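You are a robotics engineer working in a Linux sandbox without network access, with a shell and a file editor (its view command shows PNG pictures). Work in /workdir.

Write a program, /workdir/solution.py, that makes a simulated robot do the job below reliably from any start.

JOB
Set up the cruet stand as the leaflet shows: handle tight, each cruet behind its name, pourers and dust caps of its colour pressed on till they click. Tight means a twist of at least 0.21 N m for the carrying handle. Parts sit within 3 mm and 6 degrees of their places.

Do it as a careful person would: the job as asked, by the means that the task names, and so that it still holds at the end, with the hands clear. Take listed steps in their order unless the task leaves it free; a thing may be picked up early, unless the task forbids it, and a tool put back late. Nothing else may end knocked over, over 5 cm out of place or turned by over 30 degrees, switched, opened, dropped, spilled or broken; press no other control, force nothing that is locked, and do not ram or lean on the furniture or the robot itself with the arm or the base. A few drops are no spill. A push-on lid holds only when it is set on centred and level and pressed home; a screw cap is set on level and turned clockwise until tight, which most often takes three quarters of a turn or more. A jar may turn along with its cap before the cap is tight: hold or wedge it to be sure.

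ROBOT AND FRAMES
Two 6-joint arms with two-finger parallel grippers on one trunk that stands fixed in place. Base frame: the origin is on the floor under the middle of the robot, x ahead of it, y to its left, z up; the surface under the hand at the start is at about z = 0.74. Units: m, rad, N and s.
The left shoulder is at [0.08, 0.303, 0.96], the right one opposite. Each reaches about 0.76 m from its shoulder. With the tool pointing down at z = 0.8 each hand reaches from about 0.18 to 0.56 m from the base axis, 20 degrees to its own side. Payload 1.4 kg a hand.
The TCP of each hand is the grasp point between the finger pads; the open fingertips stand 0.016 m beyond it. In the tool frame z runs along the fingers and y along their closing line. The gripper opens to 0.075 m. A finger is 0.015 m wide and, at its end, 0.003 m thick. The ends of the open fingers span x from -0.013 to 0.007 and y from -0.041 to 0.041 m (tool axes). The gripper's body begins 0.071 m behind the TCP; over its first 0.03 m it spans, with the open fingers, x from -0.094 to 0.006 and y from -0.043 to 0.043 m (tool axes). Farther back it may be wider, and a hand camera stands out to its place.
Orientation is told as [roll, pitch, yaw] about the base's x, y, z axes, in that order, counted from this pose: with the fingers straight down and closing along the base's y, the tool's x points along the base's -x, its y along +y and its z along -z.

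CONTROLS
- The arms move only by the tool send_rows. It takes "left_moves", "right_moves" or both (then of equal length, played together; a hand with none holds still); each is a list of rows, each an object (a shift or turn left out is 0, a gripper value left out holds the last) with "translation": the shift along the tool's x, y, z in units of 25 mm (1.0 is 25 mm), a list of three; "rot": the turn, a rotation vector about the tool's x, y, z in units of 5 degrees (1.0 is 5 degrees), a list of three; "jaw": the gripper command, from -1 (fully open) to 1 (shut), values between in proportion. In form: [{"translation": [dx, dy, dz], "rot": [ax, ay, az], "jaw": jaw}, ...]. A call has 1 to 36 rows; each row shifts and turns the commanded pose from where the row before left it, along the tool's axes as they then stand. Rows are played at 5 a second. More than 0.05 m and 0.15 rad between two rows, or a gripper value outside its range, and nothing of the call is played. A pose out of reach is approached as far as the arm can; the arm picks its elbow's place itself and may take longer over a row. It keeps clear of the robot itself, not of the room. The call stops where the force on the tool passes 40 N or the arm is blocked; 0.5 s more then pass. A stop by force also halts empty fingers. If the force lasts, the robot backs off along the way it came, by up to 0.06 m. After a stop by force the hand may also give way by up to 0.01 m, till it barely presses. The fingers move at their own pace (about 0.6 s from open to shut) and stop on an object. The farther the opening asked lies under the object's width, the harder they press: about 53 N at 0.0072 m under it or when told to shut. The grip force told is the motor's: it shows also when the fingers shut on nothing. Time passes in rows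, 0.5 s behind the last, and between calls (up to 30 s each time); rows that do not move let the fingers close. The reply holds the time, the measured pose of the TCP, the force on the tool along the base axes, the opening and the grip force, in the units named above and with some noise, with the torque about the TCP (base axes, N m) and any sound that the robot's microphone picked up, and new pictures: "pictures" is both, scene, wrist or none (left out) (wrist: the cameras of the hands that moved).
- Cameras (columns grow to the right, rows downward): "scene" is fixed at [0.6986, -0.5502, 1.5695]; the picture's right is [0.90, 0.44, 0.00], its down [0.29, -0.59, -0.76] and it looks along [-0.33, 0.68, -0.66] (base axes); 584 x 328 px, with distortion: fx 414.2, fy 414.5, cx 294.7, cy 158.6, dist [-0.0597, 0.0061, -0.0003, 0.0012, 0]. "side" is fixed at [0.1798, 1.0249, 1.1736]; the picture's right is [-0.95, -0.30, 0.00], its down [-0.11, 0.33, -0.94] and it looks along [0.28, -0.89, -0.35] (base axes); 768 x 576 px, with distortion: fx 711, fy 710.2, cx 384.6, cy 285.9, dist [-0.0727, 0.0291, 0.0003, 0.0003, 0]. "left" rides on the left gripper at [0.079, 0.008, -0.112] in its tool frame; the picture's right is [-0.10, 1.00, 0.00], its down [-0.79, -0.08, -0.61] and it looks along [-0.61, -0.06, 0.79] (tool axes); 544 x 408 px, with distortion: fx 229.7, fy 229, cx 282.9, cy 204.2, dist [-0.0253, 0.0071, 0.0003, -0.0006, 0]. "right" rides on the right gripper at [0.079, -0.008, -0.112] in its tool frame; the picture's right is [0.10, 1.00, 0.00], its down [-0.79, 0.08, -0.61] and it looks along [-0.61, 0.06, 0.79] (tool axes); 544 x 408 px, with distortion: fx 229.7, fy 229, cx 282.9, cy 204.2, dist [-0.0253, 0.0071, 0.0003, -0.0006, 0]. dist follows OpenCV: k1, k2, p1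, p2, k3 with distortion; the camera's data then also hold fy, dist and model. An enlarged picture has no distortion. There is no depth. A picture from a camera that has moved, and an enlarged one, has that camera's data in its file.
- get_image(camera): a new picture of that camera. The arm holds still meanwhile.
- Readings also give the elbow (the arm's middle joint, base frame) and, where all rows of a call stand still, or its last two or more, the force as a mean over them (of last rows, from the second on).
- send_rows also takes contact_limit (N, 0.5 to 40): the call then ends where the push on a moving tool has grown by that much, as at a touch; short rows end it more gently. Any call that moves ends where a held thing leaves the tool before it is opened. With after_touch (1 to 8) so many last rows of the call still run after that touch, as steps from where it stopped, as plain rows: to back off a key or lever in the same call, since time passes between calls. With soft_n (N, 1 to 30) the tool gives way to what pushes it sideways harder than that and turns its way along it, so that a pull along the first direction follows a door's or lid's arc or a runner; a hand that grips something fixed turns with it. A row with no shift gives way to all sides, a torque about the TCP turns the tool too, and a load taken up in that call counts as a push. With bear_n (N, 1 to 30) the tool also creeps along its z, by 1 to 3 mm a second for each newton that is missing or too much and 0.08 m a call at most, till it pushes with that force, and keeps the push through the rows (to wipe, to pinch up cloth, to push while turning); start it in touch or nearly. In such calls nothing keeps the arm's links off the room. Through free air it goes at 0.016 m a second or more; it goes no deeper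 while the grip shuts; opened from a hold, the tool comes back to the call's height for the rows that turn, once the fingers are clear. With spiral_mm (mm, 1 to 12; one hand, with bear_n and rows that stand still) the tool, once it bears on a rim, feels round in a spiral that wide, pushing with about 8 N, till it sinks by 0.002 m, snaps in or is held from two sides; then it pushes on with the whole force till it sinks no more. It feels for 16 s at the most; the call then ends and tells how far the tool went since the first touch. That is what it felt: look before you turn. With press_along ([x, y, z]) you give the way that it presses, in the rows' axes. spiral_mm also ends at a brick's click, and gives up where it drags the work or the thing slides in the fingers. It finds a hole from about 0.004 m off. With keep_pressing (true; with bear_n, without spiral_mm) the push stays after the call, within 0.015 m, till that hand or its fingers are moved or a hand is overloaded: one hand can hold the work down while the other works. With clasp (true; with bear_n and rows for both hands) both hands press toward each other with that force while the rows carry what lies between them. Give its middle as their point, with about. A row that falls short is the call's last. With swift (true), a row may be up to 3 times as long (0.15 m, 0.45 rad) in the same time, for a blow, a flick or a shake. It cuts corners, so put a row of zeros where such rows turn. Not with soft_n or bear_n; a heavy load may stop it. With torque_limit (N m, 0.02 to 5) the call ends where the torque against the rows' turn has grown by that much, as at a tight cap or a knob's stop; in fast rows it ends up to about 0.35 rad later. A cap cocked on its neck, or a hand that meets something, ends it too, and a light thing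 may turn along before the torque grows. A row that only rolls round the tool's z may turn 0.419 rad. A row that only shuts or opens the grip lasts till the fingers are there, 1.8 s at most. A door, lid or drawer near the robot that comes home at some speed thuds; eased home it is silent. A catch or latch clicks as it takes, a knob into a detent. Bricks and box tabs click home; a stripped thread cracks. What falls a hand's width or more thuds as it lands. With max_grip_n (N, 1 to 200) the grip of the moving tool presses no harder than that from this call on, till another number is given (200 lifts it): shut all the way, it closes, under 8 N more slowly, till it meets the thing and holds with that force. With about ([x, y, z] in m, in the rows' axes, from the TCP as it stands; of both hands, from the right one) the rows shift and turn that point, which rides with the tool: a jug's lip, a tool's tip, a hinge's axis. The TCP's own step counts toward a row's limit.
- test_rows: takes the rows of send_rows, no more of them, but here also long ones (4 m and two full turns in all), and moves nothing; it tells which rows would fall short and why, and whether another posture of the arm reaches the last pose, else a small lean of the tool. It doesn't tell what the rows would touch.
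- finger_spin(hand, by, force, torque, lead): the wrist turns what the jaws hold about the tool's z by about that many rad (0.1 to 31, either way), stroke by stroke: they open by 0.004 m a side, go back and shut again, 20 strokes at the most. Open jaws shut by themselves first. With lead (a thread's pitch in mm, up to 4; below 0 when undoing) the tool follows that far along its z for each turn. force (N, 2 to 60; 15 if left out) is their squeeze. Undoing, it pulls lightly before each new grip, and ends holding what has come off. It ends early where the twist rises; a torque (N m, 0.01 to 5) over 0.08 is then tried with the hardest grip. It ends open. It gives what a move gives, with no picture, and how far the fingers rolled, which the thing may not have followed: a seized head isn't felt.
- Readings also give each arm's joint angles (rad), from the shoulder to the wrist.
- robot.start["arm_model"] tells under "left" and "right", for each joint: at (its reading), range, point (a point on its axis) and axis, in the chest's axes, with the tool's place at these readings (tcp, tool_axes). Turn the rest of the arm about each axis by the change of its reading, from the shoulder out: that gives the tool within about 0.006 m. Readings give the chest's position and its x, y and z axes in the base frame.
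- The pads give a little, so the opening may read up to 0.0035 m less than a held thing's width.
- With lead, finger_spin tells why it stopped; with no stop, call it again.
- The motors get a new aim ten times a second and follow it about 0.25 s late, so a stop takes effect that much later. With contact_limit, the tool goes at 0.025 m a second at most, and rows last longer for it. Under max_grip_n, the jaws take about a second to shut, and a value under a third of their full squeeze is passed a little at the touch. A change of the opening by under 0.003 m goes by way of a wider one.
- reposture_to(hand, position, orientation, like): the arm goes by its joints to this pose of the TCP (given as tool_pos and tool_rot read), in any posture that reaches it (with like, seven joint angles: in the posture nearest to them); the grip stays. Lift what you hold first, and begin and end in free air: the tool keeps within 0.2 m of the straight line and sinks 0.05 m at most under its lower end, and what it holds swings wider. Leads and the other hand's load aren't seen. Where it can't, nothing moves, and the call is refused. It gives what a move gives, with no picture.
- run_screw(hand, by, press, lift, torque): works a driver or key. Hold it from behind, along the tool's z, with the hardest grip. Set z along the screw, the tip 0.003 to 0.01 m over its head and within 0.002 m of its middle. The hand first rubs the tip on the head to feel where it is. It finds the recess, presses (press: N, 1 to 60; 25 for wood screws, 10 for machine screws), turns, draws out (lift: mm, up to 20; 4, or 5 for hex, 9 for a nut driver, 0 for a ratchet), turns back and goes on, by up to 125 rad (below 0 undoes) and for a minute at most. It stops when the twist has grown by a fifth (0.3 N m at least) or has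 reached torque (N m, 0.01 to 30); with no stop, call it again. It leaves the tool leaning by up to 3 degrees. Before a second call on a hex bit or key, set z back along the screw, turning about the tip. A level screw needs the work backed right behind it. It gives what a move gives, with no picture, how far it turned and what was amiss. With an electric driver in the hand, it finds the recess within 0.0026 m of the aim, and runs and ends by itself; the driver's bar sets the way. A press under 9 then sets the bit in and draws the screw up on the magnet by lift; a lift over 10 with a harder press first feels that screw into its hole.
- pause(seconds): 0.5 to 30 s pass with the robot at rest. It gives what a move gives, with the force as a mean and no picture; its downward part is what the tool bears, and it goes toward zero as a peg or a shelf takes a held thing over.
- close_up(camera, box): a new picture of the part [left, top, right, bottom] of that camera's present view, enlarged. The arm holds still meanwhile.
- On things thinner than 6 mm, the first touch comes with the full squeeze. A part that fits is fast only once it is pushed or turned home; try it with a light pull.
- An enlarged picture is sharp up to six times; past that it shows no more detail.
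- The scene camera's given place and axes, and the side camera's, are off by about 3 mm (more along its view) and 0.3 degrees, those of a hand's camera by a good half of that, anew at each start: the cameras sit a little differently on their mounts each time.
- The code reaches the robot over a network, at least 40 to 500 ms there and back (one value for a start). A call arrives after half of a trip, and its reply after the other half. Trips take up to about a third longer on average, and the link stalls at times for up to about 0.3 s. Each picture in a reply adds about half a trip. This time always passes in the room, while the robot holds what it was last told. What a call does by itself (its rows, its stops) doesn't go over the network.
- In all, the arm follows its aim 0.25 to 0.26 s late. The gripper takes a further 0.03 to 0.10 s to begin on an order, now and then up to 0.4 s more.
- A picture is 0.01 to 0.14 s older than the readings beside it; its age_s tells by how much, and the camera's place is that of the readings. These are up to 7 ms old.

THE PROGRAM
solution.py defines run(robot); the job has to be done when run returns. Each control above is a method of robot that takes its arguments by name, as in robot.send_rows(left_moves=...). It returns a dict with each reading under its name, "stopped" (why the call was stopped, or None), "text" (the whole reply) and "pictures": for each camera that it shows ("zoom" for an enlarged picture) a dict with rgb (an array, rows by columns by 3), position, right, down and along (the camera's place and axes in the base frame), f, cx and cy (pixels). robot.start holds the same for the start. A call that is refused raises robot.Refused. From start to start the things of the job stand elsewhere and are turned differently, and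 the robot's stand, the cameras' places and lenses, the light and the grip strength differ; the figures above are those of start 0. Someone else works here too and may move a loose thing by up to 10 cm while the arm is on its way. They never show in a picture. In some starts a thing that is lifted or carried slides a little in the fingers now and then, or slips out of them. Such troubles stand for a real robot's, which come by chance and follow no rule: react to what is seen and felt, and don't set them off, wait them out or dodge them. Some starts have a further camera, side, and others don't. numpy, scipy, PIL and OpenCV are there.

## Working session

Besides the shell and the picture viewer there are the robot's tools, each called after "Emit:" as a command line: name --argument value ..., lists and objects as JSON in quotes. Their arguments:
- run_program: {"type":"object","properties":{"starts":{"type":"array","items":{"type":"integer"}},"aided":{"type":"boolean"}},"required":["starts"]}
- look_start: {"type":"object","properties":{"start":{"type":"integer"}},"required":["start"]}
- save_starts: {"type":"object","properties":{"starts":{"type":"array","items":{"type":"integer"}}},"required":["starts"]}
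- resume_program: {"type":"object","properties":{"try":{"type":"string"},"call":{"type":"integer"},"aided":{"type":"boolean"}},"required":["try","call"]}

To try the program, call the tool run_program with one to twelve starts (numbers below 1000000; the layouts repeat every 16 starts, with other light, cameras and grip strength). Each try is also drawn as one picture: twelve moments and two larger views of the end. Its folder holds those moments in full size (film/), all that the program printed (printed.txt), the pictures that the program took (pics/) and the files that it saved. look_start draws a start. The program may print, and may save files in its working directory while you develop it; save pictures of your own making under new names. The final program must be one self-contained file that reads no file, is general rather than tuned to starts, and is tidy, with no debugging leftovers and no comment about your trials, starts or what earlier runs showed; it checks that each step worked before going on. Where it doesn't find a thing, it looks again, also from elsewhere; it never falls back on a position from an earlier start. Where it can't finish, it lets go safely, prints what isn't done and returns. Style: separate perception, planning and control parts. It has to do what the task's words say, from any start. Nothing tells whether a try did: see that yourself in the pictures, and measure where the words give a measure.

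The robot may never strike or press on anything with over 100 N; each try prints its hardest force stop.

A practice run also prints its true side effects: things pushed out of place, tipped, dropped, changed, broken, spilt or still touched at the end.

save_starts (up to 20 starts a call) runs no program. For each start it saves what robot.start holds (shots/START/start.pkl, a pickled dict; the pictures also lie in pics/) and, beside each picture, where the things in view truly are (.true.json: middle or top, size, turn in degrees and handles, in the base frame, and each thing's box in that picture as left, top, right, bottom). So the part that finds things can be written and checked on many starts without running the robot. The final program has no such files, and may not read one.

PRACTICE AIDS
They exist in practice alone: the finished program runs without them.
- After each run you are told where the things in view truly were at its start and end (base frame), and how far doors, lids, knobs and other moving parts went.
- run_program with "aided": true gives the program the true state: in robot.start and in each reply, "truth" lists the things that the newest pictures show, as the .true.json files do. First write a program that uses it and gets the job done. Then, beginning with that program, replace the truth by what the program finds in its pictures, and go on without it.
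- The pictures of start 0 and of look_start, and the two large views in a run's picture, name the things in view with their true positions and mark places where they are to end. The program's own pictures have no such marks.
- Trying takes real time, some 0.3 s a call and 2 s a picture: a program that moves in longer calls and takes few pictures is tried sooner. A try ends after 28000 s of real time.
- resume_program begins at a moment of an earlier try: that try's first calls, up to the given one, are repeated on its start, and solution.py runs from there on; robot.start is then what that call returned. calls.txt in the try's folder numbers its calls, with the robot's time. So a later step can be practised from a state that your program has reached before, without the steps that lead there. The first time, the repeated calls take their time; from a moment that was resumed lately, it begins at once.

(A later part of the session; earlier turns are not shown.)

Emit:
run_program --starts '[5]' --aided true

```text
start 5: the program ran to its end; ended at 223 s after 244 calls; force stops 0; side effects: cruet rest tipped; picture: runs/005_start5/film.png
truly, at the start (base frame, m): marble base middle [0.406, -0.073, 0.787], turned 91.0 degrees; walnut guard middle [0.42, 0.242, 0.746], turned -66.0 degrees; oil cruet middle [0.544, 0.213, 0.804], turned 168.0 degrees; vinegar cruet middle [0.538, 0.334, 0.804], turned 160.0 degrees; carrying handle middle [0.579, -0.288, 0.806], turned -80.0 degrees; green pourer middle [0.569, -0.229, 0.783], turned -80.0 degrees; green dust cap middle [0.482, -0.156, 0.751], turned 79.0 degrees; red pourer middle [0.559, -0.172, 0.783], turned -80.0 degrees; red dust cap middle [0.547, -0.078, 0.751], turned 128.0 degrees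; peg block middle [0.569, -0.231, 0.754], turned -80.0 degrees; long dark slat middle [0.375, -0.548, 0.749], turned -90.0 degrees; green name slat middle [0.43, -0.548, 0.749], turned -90.0 degrees; long dark slat middle [0.485, -0.548, 0.749], turned -90.0 degrees; long dark slat middle [0.54, -0.548, 0.749], turned -90.0 degrees
truly, at the end (base frame, m): marble base middle [0.406, -0.073, 0.787], turned 91.0 degrees; walnut guard middle [0.42, 0.242, 0.746], turned -66.0 degrees; oil cruet middle [0.544, 0.213, 0.804], turned 168.0 degrees; vinegar cruet middle [0.538, 0.334, 0.804], turned 160.0 degrees; carrying handle middle [0.564, -0.297, 0.762], turned -85.0 degrees; green pourer middle [0.634, -0.216, 0.754], turned -80.0 degrees; green dust cap middle [0.482, -0.155, 0.751], turned 79.0 degrees; red pourer middle [0.578, -0.152, 0.754], turned -81.0 degrees; red dust cap middle [0.547, -0.078, 0.751], turned 128.0 degrees; long dark slat middle [0.375, -0.548, 0.749], turned -90.0 degrees; green name slat middle [0.43, -0.548, 0.749], turned -90.0 degrees; long dark slat middle [0.485, -0.548, 0.749], turned -90.0 degrees; long dark slat middle [0.54, -0.548, 0.749], turned -90.0 degrees; peg block middle [0.506, -0.244, 0.768], turned -85.0 degrees; leaflet middle [0.761, 0.097, 0.873], turned -86.0 degrees; floor board middle [0.375, -0.773, 0.747], turned -90.0 degrees
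```

```bash
cd /workdir; cat runs/005*/dbg.txt | cut -c1-220
```

```text
[4] right base [0.9607185560188537] [-0.33 -9.16 -1.49] [-2.32  2.43  1.51] [ 0.02  0.36  0.09  2.91 -0.28  1.5 ]
[6] right base [0.9667476267522351] [ 0.55 -2.19 -1.06] [-0.16  0.02  0.05] [ 0.2   0.34  0.15  3.04 -0.42  1.37]
[8] right base [0.9645666879411615] [1.1  1.01 0.7 ] [0.07 0.05 0.07] [-0.06  0.24  0.31  2.95 -0.3   1.44]
[10] right base [0.976431285343281] [-0.2  -1.35 -0.99] [-0.12  0.14  0.11] [-0.01  0.04  0.4   3.38 -0.19  1.33]
[12] right base [0.9701951073859049] [-0.26 -0.33 -0.21] [ 0.02 -0.01  0.  ] [-0.02  0.01  0.4   3.42 -0.12  1.36]
[14] right base [0.96353265083697] [-0.16 -0.15 -0.01] [ 0.02 -0.02  0.01] [ 0.12  0.01  0.38  3.41 -0.15  1.31]
[16] right base [0.9660455979013551] [-0.53 -0.57 -0.58] [ 0.01 -0.01  0.01] [ 0.25  0.02  0.38  3.41 -0.13  1.32]
[18] right base [0.9667513081938522] [-0.34 -0.41 -0.21] [-0.03  0.01  0.03] [ 0.25  0.03  0.39  3.4  -0.11  1.33]
[20] right base [0.9673157358667837] [-0.42 -0.18 -0.07] [ 0.03 -0.01  0.09] [ 0.28  0.03  0.39  3.41 -0.11  1.32]
[22] right base [0.9741156439791497] [-0.58 -0.42 -0.15] [0.02 0.03 0.11] [ 0.29  0.03  0.35  3.42 -0.08  1.32]
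[24] right base [0.9750337629300329] [-0.48 -0.6  -0.39] [-0.06  0.03  0.04] [ 0.26  0.03  0.37  3.42 -0.04  1.34]
[26] right base [0.9755671475946418] [-0.51 -0.67 -0.36] [-0.06  0.03  0.04] [ 0.25  0.03  0.37  3.43 -0.04  1.34]
[28] right base [0.9754394617703418] [-0.58 -0.23 -0.3 ] [0.   0.01 0.03] [ 0.23  0.03  0.37  3.43 -0.04  1.35]
[30] right base [0.9750978680348741] [-0.62 -0.29 -0.3 ] [-0.01  0.01  0.06] [ 0.17  0.03  0.36  3.43 -0.04  1.35]
[32] right base [0.9774369141744061] [-0.37 -0.12 -0.3 ] [-0.    0.01  0.02] [ 0.02  0.03  0.36  3.43 -0.02  1.39]
[34] right base [0.9736835793351887] [-0.05 -0.45 -0.15] [-0.   -0.03 -0.05] [-0.07  0.02  0.36  3.41 -0.    1.41]
[36] right base [0.978566399398236] [-0.25 -0.39 -0.4 ] [-0.02  0.02 -0.03] [-0.08  0.03  0.38  3.41  0.01  1.43]
[38] right base [0.9730551730294186] [-0.3  -0.21 -0.35] [-0.    0.01 -0.  ] [-0.07  0.02  0.39  3.41  0.01  1.42]
[94] settle 8 [0.75 1.03 0.85]
[96] green dust cap 0.0133 60.3 [0.4, 0.0, 3.2]
[99] {'name': 'green dust cap', 'centre': [0.467, -0.162, 0.79], 'size': [0.015, 0.014, 0.022], 'yaw': 79.0, 'tilt': 4, 'foot_top_z': [0.779, 0.802]}
[144] settle 8 [1.71 0.58 2.12]
[146] green pourer 0.0262 60.2 [1.3, 0.5, 5.6]
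[149] {'name': 'green pourer', 'centre': [0.541, -0.232, 0.798], 'size': [0.028, 0.027, 0.062], 'yaw': -80.0, 'tilt': 9, 'foot_top_z': [0.765, 0.831]}
[188] settle 2 [-0.27 -0.48 -0.23]
[190] carrying handle 0.0 45.8 [-2.3, 0.9, -0.8]
[193] {'name': 'carrying handle', 'centre': [0.564, -0.297, 0.762], 'size': [0.03, 0.029, 0.12], 'yaw': -85.0, 'tilt': 97, 'foot_top_z': [0.739, 0.784]}
[222] skip [-0.84  1.18  0.24  1.62 -0.    0.  ]
[224] left base [0.9678844603709708] [ 2.08  6.69 -4.57] [1.09 0.82 0.8 ] [0.31 0.15 0.16 1.19 0.1  0.55]
[224] skip [-0.88  1.17  0.24  1.63 -0.07 -0.77]
[226] left base [0.9649982779929276] [ 1.22 -0.94  0.63] [-0.06 -0.2  -0.09] [ 0.21  0.26 -0.04  1.08  0.08  0.26]
```

```bash
cd /workdir && ls && ls src tools runs && wc -l src/*.py
```

```text
pics
runs
shots
solution.py
src
start0
tools
v
runs:
002_start0
003_start2
004_start2
004_start6
004_start9
005_start5

src:
a_geometry.py
b_arm.py
c_shapes.py
d_parts.py
dev.py
e_view.py
exp1.py
exp2.py
f_belief.py
h_hand0.py
lib0.py

tools:
a.py
common.py
dims.py
err.py
err2.py
err3.py
fit0.py
fl.py
kin0.py
   87 src/a_geometry.py
   52 src/b_arm.py
  147 src/c_shapes.py
   17 src/d_parts.py
   34 src/dev.py
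  152 src/e_view.py
   29 src/exp1.py
   63 src/exp2.py
  209 src/f_belief.py
   69 src/h_hand0.py
   64 src/lib0.py
  923 total
```

```bash
cd /workdir && cat src/a_geometry.py src/b_arm.py src/c_shapes.py src/d_parts.py
```

```text
import cv2
import numpy as np
from scipy import ndimage
from scipy.spatial import ConvexHull
from scipy.spatial.transform import Rotation

MM = 0.001
DEG = np.pi / 180
UP = np.array([0.0, 0.0, 1.0])


# ======================================================================================
# Geometry: poses are 4 x 4 matrices in the robot's base frame
# ======================================================================================

def rot_x(a):
    c, s = np.cos(a), np.sin(a)
    return np.array([[1, 0, 0], [0, c, -s], [0, s, c]])


def rot_y(a):
    c, s = np.cos(a), np.sin(a)
    return np.array([[c, 0, s], [0, 1, 0], [-s, 0, c]])


def rot_z(a):
    c, s = np.cos(a), np.sin(a)
    return np.array([[c, -s, 0], [s, c, 0], [0, 0, 1]])


def rot_of(vector):
    return cv2.Rodrigues(np.array(vector, float))[0]


def vector_of(rotation):
    return Rotation.from_matrix(rotation).as_rotvec()


def pose_of(position=(0, 0, 0), rotation=np.eye(3)):
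    pose = np.eye(4)
    pose[:3, :3], pose[:3, 3] = rotation, position
    return pose


def inverse(pose):
    return pose_of(-pose[:3, :3].T @ pose[:3, 3], pose[:3, :3].T)


def carry(pose, points):
    return np.asarray(points) @ pose[:3, :3].T + pose[:3, 3]


def shifted(pose, shift):
    return pose_of(pose[:3, 3] + shift, pose[:3, :3])


def raised(pose, height):
    return shifted(pose, UP * height)


def nudged(pose, step):
    """The pose shifted by step[:3] and turned by step[3:] about its own origin."""
    return pose_of(pose[:3, 3] + step[:3], rot_of(step[3:]) @ pose[:3, :3])


def step_between(start, end):
    return np.r_[end[:3, 3] - start[:3, 3], vector_of(end[:3, :3] @ start[:3, :3].T)]


def turned_about(pose, centre, rotation):
    return pose_of(centre + rotation @ (pose[:3, 3] - centre), rotation @ pose[:3, :3])


def yaw_of(pose):
    return np.arctan2(pose[1, 0], pose[0, 0])


def lean_of(pose):
    return np.arccos(np.clip(pose[2, 2], -1, 1))


def wrap(angle, period=2 * np.pi):
    return (angle + period / 2) % period - period / 2


def norm(vectors):
    return np.linalg.norm(vectors, axis=-1)


# ======================================================================================
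# Arm kinematics, in the frame of the arm's root; both arms share these angles:
# azimuth, shoulder, elbow, wrist pitch, wrist yaw, roll
# ======================================================================================

TOOL_DOWN = np.diag([-1.0, 1.0, -1.0])
SHOULDER_OUT, UPPER_ARM, FOREARM, WRIST_DROP = 0.02, 0.264, np.array([0.245, 0, 0.06]), 0.074
WRIST_TO_TCP = np.array([0.044, 0, 0.1663])
JOINT_LOW = np.array([-2.5, -1.5, 0.3, -1.536, -1.45, -2.059])
JOINT_HIGH = np.array([2.5, 2.0, 2.9, 1.536, 1.45, 2.059])


def tool_rotation(azimuth, tilt):
    """Fingers tilted from straight down toward the azimuth, closing level and across it."""
    return rot_z(azimuth) @ rot_y(-tilt) @ TOOL_DOWN


def arm_chain(q):
    """The tool's pose, and a point on and the direction of each joint's axis."""
    plane = rot_z(q[0])
    shoulder = plane[:, 0] * SHOULDER_OUT
    elbow = shoulder + plane @ rot_y(q[1])[:, 2] * UPPER_ARM
    forearm_end = elbow + plane @ rot_y(q[1] + q[2] - np.pi / 2) @ FOREARM
    link = plane @ rot_y(q[1] + q[2] + q[3] - np.pi)
    wrist = forearm_end - link[:, 2] * WRIST_DROP
    rotation = link @ rot_x(q[4]) @ rot_z(q[5]) @ TOOL_DOWN
    points = np.array([np.zeros(3), shoulder, elbow, forearm_end, wrist, wrist])
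    axes = np.array([UP, plane[:, 1], plane[:, 1], plane[:, 1], link[:, 0], -rotation[:, 2]])
    return pose_of(wrist + rotation @ WRIST_TO_TCP, rotation), points, axes


def arm_angles(pose):
    """Joint angles (elbow up) for a tool pose; out of reach, the elbow's falls below its range."""
    x, y, z = pose[:3, 3] - pose[:3, :3] @ WRIST_TO_TCP
    azimuth = np.arctan2(y, x)
    wrist = rot_z(-azimuth) @ pose[:3, :3] @ TOOL_DOWN
    pitch = np.arctan2(wrist[0, 2], wrist[2, 2])
    out = np.hypot(x, y) - SHOULDER_OUT + WRIST_DROP * np.sin(pitch)
    up = z + WRIST_DROP * np.cos(pitch)
    forearm = norm(FOREARM)
    cosine = (out ** 2 + up ** 2 - UPPER_ARM ** 2 - forearm ** 2) / (2 * UPPER_ARM * forearm)
    bend = np.arccos(np.clip(cosine, -1, 1))
    shoulder = np.arctan2(out, up) - np.arctan2(forearm * np.sin(bend), UPPER_ARM + forearm * np.cos(bend))
    elbow = bend + np.arctan2(FOREARM[2], FOREARM[0])
    return np.array([azimuth, shoulder, elbow, pitch + np.pi - shoulder - elbow,
                     -np.arcsin(np.clip(wrist[1, 2], -1, 1)), np.arctan2(wrist[1, 0], wrist[1, 1])])


def joint_margin(q):
    return min((q - JOINT_LOW).min(), (JOINT_HIGH - q).min())


# ======================================================================================
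# Perception: solid models
# ======================================================================================

# Looks of each surface, as (log red/green, log blue/green, log brightness): mean and spread.
PALETTE = {
    'table': ((-0.12, 0.17, 4.62), (0.06, 0.06, 0.45)),
    'gripper': ((0.02, 0.03, 4.15), (0.06, 0.06, 0.40)),
    'marble': ((0.04, 0.01, 5.25), (0.05, 0.05, 0.30)),
    'marble side': ((0.04, 0.01, 4.80), (0.06, 0.06, 0.40)),
    'green': ((-0.38, -0.50, 4.35), (0.15, 0.20, 0.45)),
    'red': ((0.85, 0.08, 4.35), (0.22, 0.12, 0.45)),
    'green glass': ((-0.20, -0.27, 4.45), (0.10, 0.15, 0.35)),
    'red glass': ((0.28, -0.03, 4.50), (0.14, 0.08, 0.35)),
    'brass': ((0.30, -0.90, 4.50), (0.12, 0.40, 0.60)),
    'walnut': ((0.28, -0.10, 4.15), (0.10, 0.08, 0.40)),
    'walnut side': ((0.26, -0.10, 3.75), (0.10, 0.08, 0.40)),
    'beech': ((0.30, -0.30, 4.85), (0.08, 0.10, 0.35)),
    'beech side': ((0.35, -0.38, 4.50), (0.08, 0.12, 0.35)),
    'steel': ((0.03, 0.03, 4.85), (0.06, 0.06, 0.50)),
    'hollow': ((0.05, 0.00, 3.50), (0.20, 0.20, 0.50)),
}
SURFACE = {name: index for index, name in enumerate(PALETTE)}
SURFACE_MEAN = np.array([mean for mean, _ in PALETTE.values()], np.float32)
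SURFACE_SPREAD = np.array([spread for _, spread in PALETTE.values()], np.float32)


class Shape:
    """A rigid model, built from sizes in mm, that gives its edges and stops rays."""

    def __init__(self):
        self.faces, self.cones, self.holes, self.lines, self.rings = [], [], [], [], []

    def face(self, corner, side_a, side_b, surface, triangle=False):
        corner, side_a, side_b = (np.array(v) * MM for v in (corner, side_a, side_b))
        dual = np.linalg.inv(np.array([side_a, side_b, np.cross(side_a, side_b)]))
        self.faces.append((corner, dual, triangle, SURFACE[surface]))
        return self

    def outline(self, corners, trust):
        corners = np.array(corners) * MM
        self.lines += [(corners[i - 1], corners[i], trust) for i in range(len(corners))]

    def patch(self, x0, x1, y0, y1, z, surface, trust=1.0):
        self.outline([(x0, y0, z), (x1, y0, z), (x1, y1, z), (x0, y1, z)], trust)
        return self.face((x0, y0, z), (x1 - x0, 0, 0), (0, y1 - y0, 0), surface)

    def walls(self, half_x, half_y, z0, z1, surface, trust=1.0, y=0):
        corners = np.array([(-half_x, -half_y), (half_x, -half_y), (half_x, half_y), (-half_x, half_y)])
        corners = corners + (0, y)
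        for here, there in zip(corners, np.roll(corners, 1, axis=0)):
            self.face((*here, z0), (*(there - here), 0), (0, 0, z1 - z0), surface)
            self.lines.append((np.r_[here, z0] * MM, np.r_[here, z1] * MM, trust))
        return self

    def block(self, half_x, half_y, z0, z1, top, side, trust=1.0, y=0):
        self.patch(-half_x, half_x, y - half_y, y + half_y, z1, top, trust)
        self.patch(-half_x, half_x, y - half_y, y + half_y, z0, side, trust)
        return self.walls(half_x, half_y, z0, z1, side, trust, y)

    def lathe(self, profile, x=0, y=0):
        """A turned surface: rows of (radius, height, surface up to the next row, trust in its edges)."""
        for (r0, z0, surface, trust), (r1, z1, *_) in zip(profile, profile[1:]):
            self.cones.append((*(np.array([x, y, r0, z0, r1, z1]) * MM), SURFACE[surface], trust))
        trusts = [row[3] for row in profile[:-1]]
        for (r, z, *_), before, after in zip(profile, [0] + trusts, trusts + [0]):
            if r > 0:
                self.rings.append((*(np.array([x, y, r, z]) * MM), max(before, after)))
        return self

    def bore(self, x, y, radius, z0, z1, surface, trust=1.0):
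        self.holes.append((*(np.array([x, y, radius, z0, z1]) * MM), 2))
        return self.lathe([(radius, z0, surface, trust), (radius, z1)], x, y)

    def square_bore(self, half, z0, z1, surface, trust=1.0):
        self.holes.append((0, 0, half * MM, z0 * MM, z1 * MM, np.inf))
        for z in (z0, z1):
            self.outline([(-half, -half, z), (half, -half, z), (half, half, z), (-half, half, z)], trust)
        return self.walls(half, half, z0, z1, surface, trust)

    def hull(self, points, surface):
        points = np.array(points, float)
        for a, b, c in points[ConvexHull(points).simplices]:
            self.face(a, b - a, c - a, surface, triangle=True)
        return self

    def cast(self, eye, rays):
        """Distance along each ray (in ray lengths) to the first hit, and the surface there."""
        reach, surfaces = [], []
        with np.errstate(all='ignore'):
            if self.faces:
                corner, dual, triangle, surface = (np.array(column) for column in zip(*self.faces))
                start = np.einsum('fi,fij->jf', eye - corner, dual)
                t = -start[2] / (rays @ dual[:, :, 2].T)
                a, b = (start[k] + t * (rays @ dual[:, :, k].T) for k in (0, 1))
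                hit = (t > 0) & (a >= 0) & (b >= 0) & (np.where(triangle, a + b, np.maximum(a, b)) <= 1)
                ray, face = np.nonzero(hit)
                point = eye + t[ray, face, None] * rays[ray]
                for x, y, radius, z0, z1, order in self.holes:
                    inside = np.linalg.norm(point[:, :2] - (x, y), order, axis=1) < radius - 1e-6
                    inside &= (point[:, 2] > z0 - 1e-6) & (point[:, 2] < z1 + 1e-6)
                    hit[ray[inside], face[inside]] = False
                reach.append(np.where(hit, t, np.inf))
                surfaces.append(surface)
            if self.cones:
                x, y, r0, z0, r1, z1, surface, _ = np.array(self.cones).T
                dx, dy, dz = rays.T[:, :, None]
                ex, ey, slope = eye[0] - x, eye[1] - y, (r1 - r0) / (z1 - z0)
                at_eye = r0 + slope * (eye[2] - z0)
                a = dx * dx + dy * dy - (slope * dz) ** 2
                b = ex * dx + ey * dy - at_eye * slope * dz
                root = np.sqrt(b * b - a * (ex * ex + ey * ey - at_eye ** 2))
                t = (z0 - eye[2]) / dz
                radius = np.hypot(ex + t * dx, ey + t * dy)
                best = np.where((z0 == z1) & (t > 0) & ((radius - r0) * (radius - r1) <= 0), t, np.inf)
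                for t in ((-b - root) / a, (-b + root) / a):
                    z = eye[2] + t * dz
                    best = np.where((t > 0) & (t < best) & ((z - z0) * (z - z1) < 0), t, best)
                reach.append(best)
                surfaces.append(surface.astype(int))
        reach = np.hstack(reach)
        return reach.min(axis=1), np.hstack(surfaces)[reach.argmin(axis=1)]

    def edges(self, eye, spacing):
        """Points, directions and trust along all creases, and along the outlines seen from the eye."""
        lines = list(self.lines)
        for x, y, r0, z0, r1, z1, _, trust in self.cones:
            if z0 != z1:
                cosine = (r0 + (r1 - r0) * (eye[2] - z0) / (z1 - z0)) / np.hypot(eye[0] - x, eye[1] - y)
                for sign in (-1, 1) if abs(cosine) < 1 else ():
                    angle = np.arctan2(eye[1] - y, eye[0] - x) + sign * np.arccos(cosine)
                    out = np.array([np.cos(angle), np.sin(angle), 0])
                    lines.append(((x, y, z0) + r0 * out, (x, y, z1) + r1 * out, trust))
        rows = []
        for start, end, trust in lines:
            length = norm(end - start)
            count = int(round(length / spacing)) if trust else 0
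            along = (np.arange(count)[:, None] + 0.5) / max(count, 1)
            rows.append(np.c_[start + along * (end - start), np.tile([*(end - start) / length, trust], (count, 1))])
        for x, y, r, z, trust in self.rings:
            angle = np.linspace(0, 2 * np.pi, max(12, int(2 * np.pi * r / spacing)) if trust else 0, endpoint=False)
            c, s, one = np.cos(angle), np.sin(angle), np.ones_like(angle)
            rows.append(np.c_[x + r * c, y + r * s, z * one, -s, c, 0 * one, trust * one])
        rows = np.vstack(rows)
        return rows[:, :3], rows[:, 3:6], rows[:, 6]


TABLE_Z = 0.74
WELL_X, WELL_FLOOR = 47, 16
SHOULDER_Z, STUD_TOP = 71, 94


def base_shape():
    """Origin: on the table under the post. The names lie toward -y, the green one toward -x."""
    shape = Shape().block(87.82, 44.9, 1.1, 24, 'marble', 'marble side', 0.3, y=-9.1)
    for sign, colour in ((-1, 'green'), (1, 'red')):
        shape.patch(*sorted((sign * 16.15, sign * 77.95)), -47.98, -30.16, 24.7, colour)
        shape.bore(sign * WELL_X, 0, 23.07, WELL_FLOOR, 24, 'marble side', 0.15)
        shape.lathe([(0, WELL_FLOOR, 'marble', 0), (23.07, WELL_FLOOR)], sign * WELL_X)
    shape.lathe([(7.8, 24, 'brass', 1), (7.8, SHOULDER_Z, 'brass', 0.5), (0, SHOULDER_Z)])
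    shape.block(5, 5, SHOULDER_Z, 80.3, 'brass', 'brass', 0.5)
    return shape.lathe([(3.8, 80.3, 'brass', 0.5), (3.8, 92.8, 'brass', 0.5), (2.9, 94.6, 'brass', 0.5), (0, 94.6)])
```

```bash
cd /workdir && cat src/e_view.py src/f_belief.py
```

```text
# ======================================================================================
# Perception: pictures, and fitting the models to their edges
# ======================================================================================

def colour_features(rgb):
    logs = np.log(np.maximum(rgb, 0) + 8)
    return np.stack([logs[..., 0] - logs[..., 1], logs[..., 2] - logs[..., 1], logs.mean(axis=-1)], axis=-1)


def colour_cast(rgb):
    """How the table's colour in this picture differs from the palette's; None if too little of it shows."""
    features = colour_features(cv2.blur(rgb.astype(np.float32), (5, 5))[::4, ::4]).reshape(-1, 3)
    table = features[(features[:, 1] - features[:, 0] > 0.17) & (features[:, 1] > 0.07) & (features[:, 2] > 3.9)]
    if len(table) < 0.08 * len(features):
        return None
    return ((np.median(table, axis=0) - SURFACE_MEAN[SURFACE['table']]) * (0.8, 0.8, 0.6)).astype(np.float32)


def likeness(features, surface):
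    """From 0 to 1: how well the colours suit the surface."""
    distance = (((features - SURFACE_MEAN[surface]) / SURFACE_SPREAD[surface]) ** 2).sum(axis=-1)
    return (1 + distance / 9) ** -2.5


class View:
    """A picture free of distortion, with the camera's pose (columns: right, down, along)."""

    def __init__(self, picture, cast=None):
        self.f, self.centre = float(picture['f']), np.array([picture['cx'], picture['cy']], float)
        rgb = np.ascontiguousarray(picture['rgb'][..., :3])
        if np.any(picture.get('dist', 0)):
            lens, ideal = (np.array([[self.f, 0, self.centre[0]], [0, fy, self.centre[1]], [0, 0, 1]])
                           for fy in (picture['fy'], self.f))
            rgb = cv2.undistort(rgb, lens, np.array(picture['dist'], float), None, ideal)
        self.size = np.array(rgb.shape[1::-1])
        self.rgb = rgb.astype(np.float32)
        own_cast = colour_cast(rgb)
        self.cast = own_cast if own_cast is not None else np.zeros(3, np.float32) if cast is None else cast
        left, _, right = np.linalg.svd(np.array([picture['right'], picture['down'], picture['along']]).T)
        self.pose = pose_of(picture['position'], left @ right)
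        self.blurred, self.maps = {}, {}

    def project(self, points):
        local = carry(inverse(self.pose), points)
        return self.centre + self.f * local[..., :2] / np.maximum(local[..., 2:], 0.01)

    def rays(self, pixels):
        flat = (np.asarray(pixels) - self.centre) / self.f
        return np.concatenate([flat, np.ones_like(flat[..., :1])], axis=-1) @ self.pose[:3, :3].T

    def on_plane(self, pixels, height):
        rays = self.rays(pixels)
        return self.pose[:3, 3] + rays * ((height - self.pose[2, 3]) / np.minimum(rays[..., 2:], -1e-3))

    def shows(self, pixels, margin=2):
        return np.all((pixels >= margin) & (pixels <= self.size - 1 - margin), axis=-1)

    def pixel_size(self, point):
        return norm(point - self.pose[:3, 3]) / self.f

    def smooth(self, blur):
        if blur not in self.blurred:
            self.blurred[blur] = cv2.GaussianBlur(self.rgb, (0, 0), blur)
        return self.blurred[blur]

    def surface_map(self, surface):
        if surface not in self.maps:
            self.maps[surface] = likeness(colour_features(self.smooth(0.8)) - self.cast, surface).astype(np.float32)
        return self.maps[surface]


def sample(image, pixels):
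    """The image's values at an array of pixel places."""
    flat = pixels.reshape(-1, 2).astype(np.float32)
    grid = np.resize(flat, (-(-len(flat) // 512), 512, 2))
    values = cv2.remap(image, grid, None, cv2.INTER_LINEAR, borderMode=cv2.BORDER_REPLICATE)
    return values.reshape(-1, *image.shape[2:])[:len(flat)].reshape(*pixels.shape[:-1], *image.shape[2:])


def cast_rays(view, pixels, bodies):
    """Depth and surface that the bodies, pairs of shape and pose, would show at these pixels."""
    rays = view.rays(pixels.reshape(-1, 2))
    depth, surface = np.full(len(rays), np.inf), np.full(len(rays), SURFACE['table'])
    for shape, pose in bodies:
        reach, hit = shape.cast(carry(inverse(pose), view.pose[:3, 3]), rays @ pose[:3, :3])
        surface = np.where(reach < depth, hit, surface)
        depth = np.minimum(reach, depth)
    return depth.reshape(pixels.shape[:-1]), surface.reshape(pixels.shape[:-1])


class Outline:
    """The edges of one body that a view should show, with the surfaces on their two sides."""

    def __init__(self, view, shape, pose, others=(), spacing=6):
        eye = carry(inverse(pose), view.pose[:3, 3])
        local, direction, trust = shape.edges(eye, spacing * view.pixel_size(pose[:3, 3]))
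        points = carry(pose, local)
        pixels = view.project(points)
        tangent = view.project(carry(pose, local + direction * 1e-4)) - pixels
        normal = tangent[:, ::-1] * (1, -1) / np.maximum(norm(tangent), 1e-9)[:, None]
        depth = carry(inverse(view.pose), points)[:, 2]
        keep = np.nonzero(view.shows(pixels, 5) & (depth > 0.02))[0]
        across = np.array([-2.5, -0.15, 0.15, 2.5])[:, None, None]
        seen, surface = cast_rays(view, pixels[keep] + across * normal[keep], [(shape, pose), *others])
        clean = (surface[0] == surface[1]) & (surface[2] == surface[3]) & (surface[1] != surface[2])
        clean &= np.abs(seen[1:3].min(axis=0) - depth[keep]) < 1.5 * MM + 5 * depth[keep] / view.f * 0.5
        keep = keep[clean]
        self.local, self.pixels, self.normal, self.trust = local[keep], pixels[keep], normal[keep], trust[keep]
        self.sides = surface[1:3, clean]
        self.open = np.isinf(seen[1:3, clean])

    def __len__(self):
        return len(self.local)

    def match(self, view, reach):
        """Offsets along the normals (pixels) and, for each edge point, how like its edge each offset looks."""
        step = 1.0 if reach <= 14 else 2.0
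        offsets = np.arange(-np.ceil(reach / step) - 4, np.ceil(reach / step) + 5) * step
        line = self.pixels[:, None] + offsets[:, None] * self.normal[:, None]
        aside = (self.normal[:, ::-1] * (1, -1))[:, None] * 1.5 * step
        colours = sum(sample(view.smooth(0.8 * step), line + k * aside) for k in (-1, 0, 1)) / 3
        features = colour_features(colours) - view.cast
        slope = norm(colours[:, 2:] - colours[:, :-2])[:, 2:-2]
        before, after = features[:, :-6], features[:, 6:]
        first, second = self.sides[:, :, None]
        slack = np.where(self.open, 0.35, 0.08)[:, :, None]
        suits = (slack[0] + (1 - slack[0]) * likeness(before, first)) * (slack[1] + (1 - slack[1]) * likeness(after, second))
        swapped = likeness(before, second) * likeness(after, first)
        score = suits * np.clip(2 * suits / (suits + swapped) - 0.9, 0, 1) * slope / (slope + 10)
        peak = (slope[:, 1:-1] >= slope[:, :-2]) & (slope[:, 1:-1] > slope[:, 2:]) & view.shows(line[:, 4:-4])
        bend = np.minimum(slope[:, :-2] - 2 * slope[:, 1:-1] + slope[:, 2:], -1e-6)
        fine = np.where(peak, 0.5 * (slope[:, :-2] - slope[:, 2:]) / bend, 0)
        return offsets[4:-4] + fine * step, score[:, 1:-1] * peak

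    def best_shift(self, view, reach):
        """The shift in the picture, up to reach pixels, that suits the edges best."""
        step = max(1.5, reach / 22)
        steps = np.arange(-reach, reach + 1e-6, step)
        shifts = np.stack(np.meshgrid(steps, steps), axis=-1).reshape(-1, 2)
        total = np.zeros(len(shifts))
        chosen = np.arange(len(self))[::max(1, len(self) // 120)]
        for side, sign in ((0, -1), (1, 1)):
            for surface in set(self.sides[side, chosen][~self.open[side, chosen]]):
                group = chosen[self.sides[side, chosen] == surface]
                chart = cv2.GaussianBlur(view.surface_map(surface), (0, 0), 0.6 * step)
                inward = sign * (1 + step) * self.normal[group, None]
                places = self.pixels[group, None] + shifts
                contrast = sample(chart, places + inward) - sample(chart, places - inward)
                total += self.trust[group] @ (np.maximum(contrast, -0.1) * view.shows(places))
        return shifts[np.argmax(total * (1 - 0.1 * (norm(shifts) / reach) ** 2))]


# ======================================================================================
# Perception: one Kalman filter over a tree of frames (arms, cameras, parts)
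# ======================================================================================

def spread(shift, turn):
    """Covariance of a pose from standard deviations in mm and degrees."""
    return np.diag(np.r_[np.broadcast_to(shift, 3) * MM, np.broadcast_to(turn, 3) * DEG] ** 2)


def cross_matrix(v):
    return np.array([[0, -v[2], v[1]], [v[2], 0, -v[0]], [-v[1], v[0], 0]])


class Frame:
    """Something whose pose in its parent's frame is estimated."""

    def __init__(self, belief, parent, local, covariance, shape=None):
        self.belief, self.parent, self.local, self.shape = belief, parent, local, shape
        self.block = belief.add(self, covariance)

    @property
    def parent_pose(self):
        return np.eye(4) if self.parent is None else self.parent.pose

    @property
    def pose(self):
        return self.parent_pose @ self.local

    @property
    def position(self):
        return self.pose[:3, 3]

    def attach(self, parent, local, covariance):
        self.parent, self.local = parent, local
        self.belief.fade(self.block, 0.0, covariance)

    def loosen(self, covariance):
        self.belief.fade(self.block, 1.0, covariance)

    def save(self):
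        return self.local

    def restore(self, saved, step):
        self.local = nudged(saved, step)

    def own_twists(self):
        axes = self.parent_pose[:3, :3]
        return np.block([[axes, cross_matrix(self.position) @ axes], [np.zeros((3, 3)), axes]])

    def twists(self):
        """How the frame moves (velocity at the origin, turn) with each number of the filter's state."""
        total = np.zeros((6, len(self.belief.covariance))) if self.parent is None else self.parent.twists()
        total[:, self.block] += self.own_twists()
        return total


class Joints(Frame):
    """An arm's joints: each truly stands at its reading plus a lasting offset plus its gear's play."""

    OFFSET = np.array([0.6, 0.8, 0.8, 3.5, 3.5, 3.5]) * DEG
    DRIFT = np.array([0.03, 0.06, 0.06, 0.08, 0.05, 0.04]) * DEG
    BACKLASH = np.array([0.15, 0.04, 0.04, 0.03, 0.05, 0.055]) * DEG
    SCATTER = np.array([0.06, 0.04, 0.04, 0.06, 0.05, 0.05]) * DEG

    def __init__(self, belief, parent, reading):
        self.reading, self.slack, self.error = reading, np.zeros(6), np.zeros(12)
        super().__init__(belief, parent, None, np.diag(np.r_[self.OFFSET, self.SCATTER + self.BACKLASH] ** 2))
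        self.restore(self.error, 0)

    @property
    def offset(self):
        return self.error[:6] + self.error[6:] + self.slack

    def read(self, reading):
        change, self.reading = reading - self.reading, reading
        self.slack = np.clip(self.slack - change, -self.BACKLASH, self.BACKLASH)
        kept = np.r_[np.ones(6), np.exp(-np.abs(change) / (0.3 * DEG))]
        drift = self.DRIFT ** 2 * np.abs(change[:5]).sum()
        self.belief.fade(self.block, kept, np.diag(np.r_[drift, self.SCATTER ** 2 * (1 - kept[6:] ** 2)]))
        self.restore(self.error * kept, 0)

    def save(self):
        return self.error

    def restore(self, saved, step):
        self.error = saved + step
        self.local, self.points, self.axes = arm_chain(self.reading + self.offset)

    def own_twists(self):
        points, axes = carry(self.parent_pose, self.points), self.axes @ self.parent_pose[:3, :3].T
        return np.tile(np.c_[np.cross(points, axes), axes].T, 2)


class Belief:
    """The frames with their joint covariance; pictures correct them."""

    def __init__(self):
        self.frames, self.covariance = [], np.zeros((0, 0))

    def add(self, frame, covariance):
        size = len(self.covariance)
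        self.frames.append(frame)
        self.covariance = np.pad(self.covariance, (0, len(covariance)))
        self.covariance[size:, size:] = covariance
        return slice(size, len(self.covariance))

    def fade(self, block, kept, added):
        self.covariance[block, :] *= np.reshape(kept, (-1, 1))
        self.covariance[:, block] *= kept
        self.covariance[block, block] += added

    def doubt(self, frame, other, point):
        """Covariance of a point's place on one frame as seen from another."""
        moves = np.c_[np.eye(3), -cross_matrix(point)] @ (frame.twists() - other.twists())
        return moves @ self.covariance @ moves.T

    def save(self):
        return [frame.save() for frame in self.frames], self.covariance.copy()

    def restore(self, saved, step=None):
        states, self.covariance = saved[0], saved[1].copy()
        for frame, state in zip(self.frames, states):
            frame.restore(state, np.zeros(frame.block.stop - frame.block.start) if step is None else step[frame.block])


class EdgeSet:
    """One body's outline in a view with the edges found near it, linear in the body's twist."""

    def __init__(self, view, camera, body, scenery, covariance, limit):
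        self.body = body
        self.outline = outline = Outline(view, body.shape, body.pose, scenery)
        self.moves = body.twists() - camera.twists()
        points = carry(body.pose, outline.local)
        self.depth = carry(inverse(view.pose), points)[:, 2]
        self.slopes = self.gradient(view, points, outline.normal)
        doubt = self.moves @ covariance @ self.moves.T
        self.doubt = np.sqrt(np.einsum('ni,ij,nj->n', self.slopes, doubt, self.slopes).max(initial=0))
        self.reach = float(np.clip(3 * self.doubt + 4, 0, limit))
        self.noise = np.hypot(0.3, 0.08 * MM * view.f / self.depth) * np.sqrt(max(4.0, len(outline) / 15))
        if len(outline):
            self.offsets, self.scores = outline.match(view, self.reach)

    @staticmethod
    def gradient(view, points, normals):
        local = carry(inverse(view.pose), points)
        push = np.c_[normals, -(normals * local[:, :2]).sum(axis=1) / local[:, 2]] * (view.f / local[:, 2:])
        push = push @ view.pose[:3, :3].T
        return np.c_[push, np.cross(points, push)]

    def equations(self, step, narrowing):
        """Normal equations for a further step, from the edge that suits each point best."""
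        expected = self.slopes @ (self.moves @ step)
        width = max(self.reach * narrowing, 0.8)
        pick = (self.scores * np.exp(-0.5 * ((self.offsets - expected[:, None]) / (1.5 * width)) ** 2)).argmax(axis=1)
        found, self.score = (values[np.arange(len(pick)), pick] for values in (self.offsets, self.scores))
        self.misfit = found - expected
        self.weight = self.outline.trust * np.minimum(self.score / 0.3, 1) / (1 + (self.misfit / width) ** 2) ** 2
        weighted = self.slopes.T * (self.weight / self.noise ** 2)
        return self.moves.T @ (weighted @ self.slopes) @ self.moves, self.moves.T @ (weighted @ found)

    def quality(self, view):
        """The share of the outline that was found where the fit puts it."""
        close = np.abs(self.misfit) < np.maximum(1.3, 0.4 * MM * view.f / self.depth)
        return float(self.outline.trust @ (close * np.minimum(self.score / 0.15, 1)) / self.outline.trust.sum())


def fit_view(belief, view, camera, bodies, scenery=()):
    """Corrects the belief so that the bodies' edges meet the picture's.

    scenery holds the frames that may hide them. Gives, for each body that shows, how well it fits."""
    saved = belief.save()
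    prior, size = saved[1], len(saved[1])
    step, covariance = np.zeros(size), prior

    def edge_set(body, limit):
        view.pose = camera.pose
        others = [(frame.shape, frame.pose) for frame in dict.fromkeys([*bodies, *scenery]) if frame is not body]
        return EdgeSet(view, camera, body, others, covariance, limit)

    def solve(information, pull):
        posterior = np.linalg.solve(np.eye(size) + prior @ information, prior)
        return posterior @ (pull + information @ step), (posterior + posterior.T) / 2

    for body in bodies:
        edges = edge_set(body, 4)
        if len(edges.outline) >= 12 and edges.doubt > 4:
            shift = edges.outline.best_shift(view, min(3.5 * edges.doubt, 0.2 * view.f))
            middle = np.tile(carry(body.pose, edges.outline.local).mean(axis=0), (2, 1))
            rows = EdgeSet.gradient(view, middle, np.eye(2)) @ edges.moves
            gain = covariance @ rows.T @ np.linalg.inv(rows @ covariance @ rows.T + 4 * np.eye(2))
            step, covariance = step + gain @ shift, covariance - gain @ rows @ covariance
            belief.restore(saved, step)
    sets = []
    for limit in (24, 12, 6, 4):
        sets = [edges for edges in (edge_set(body, limit) for body in bodies) if len(edges.outline) >= 8]
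        if not sets:
            belief.restore(saved)
            return {}
        new_step = step
        for narrowing in (0.6, 0.45, 0.33, 0.25, 0.2):
            terms = [edges.equations(new_step - step, narrowing) for edges in sets]
            new_step, posterior = solve(*(sum(column) for column in zip(*terms)))
        step = new_step
        belief.restore(saved, step)
    belief.covariance = posterior
    view.pose, view.edge_sets = camera.pose, sets
    return {edges.body: edges.quality(view) for edges in sets}
```

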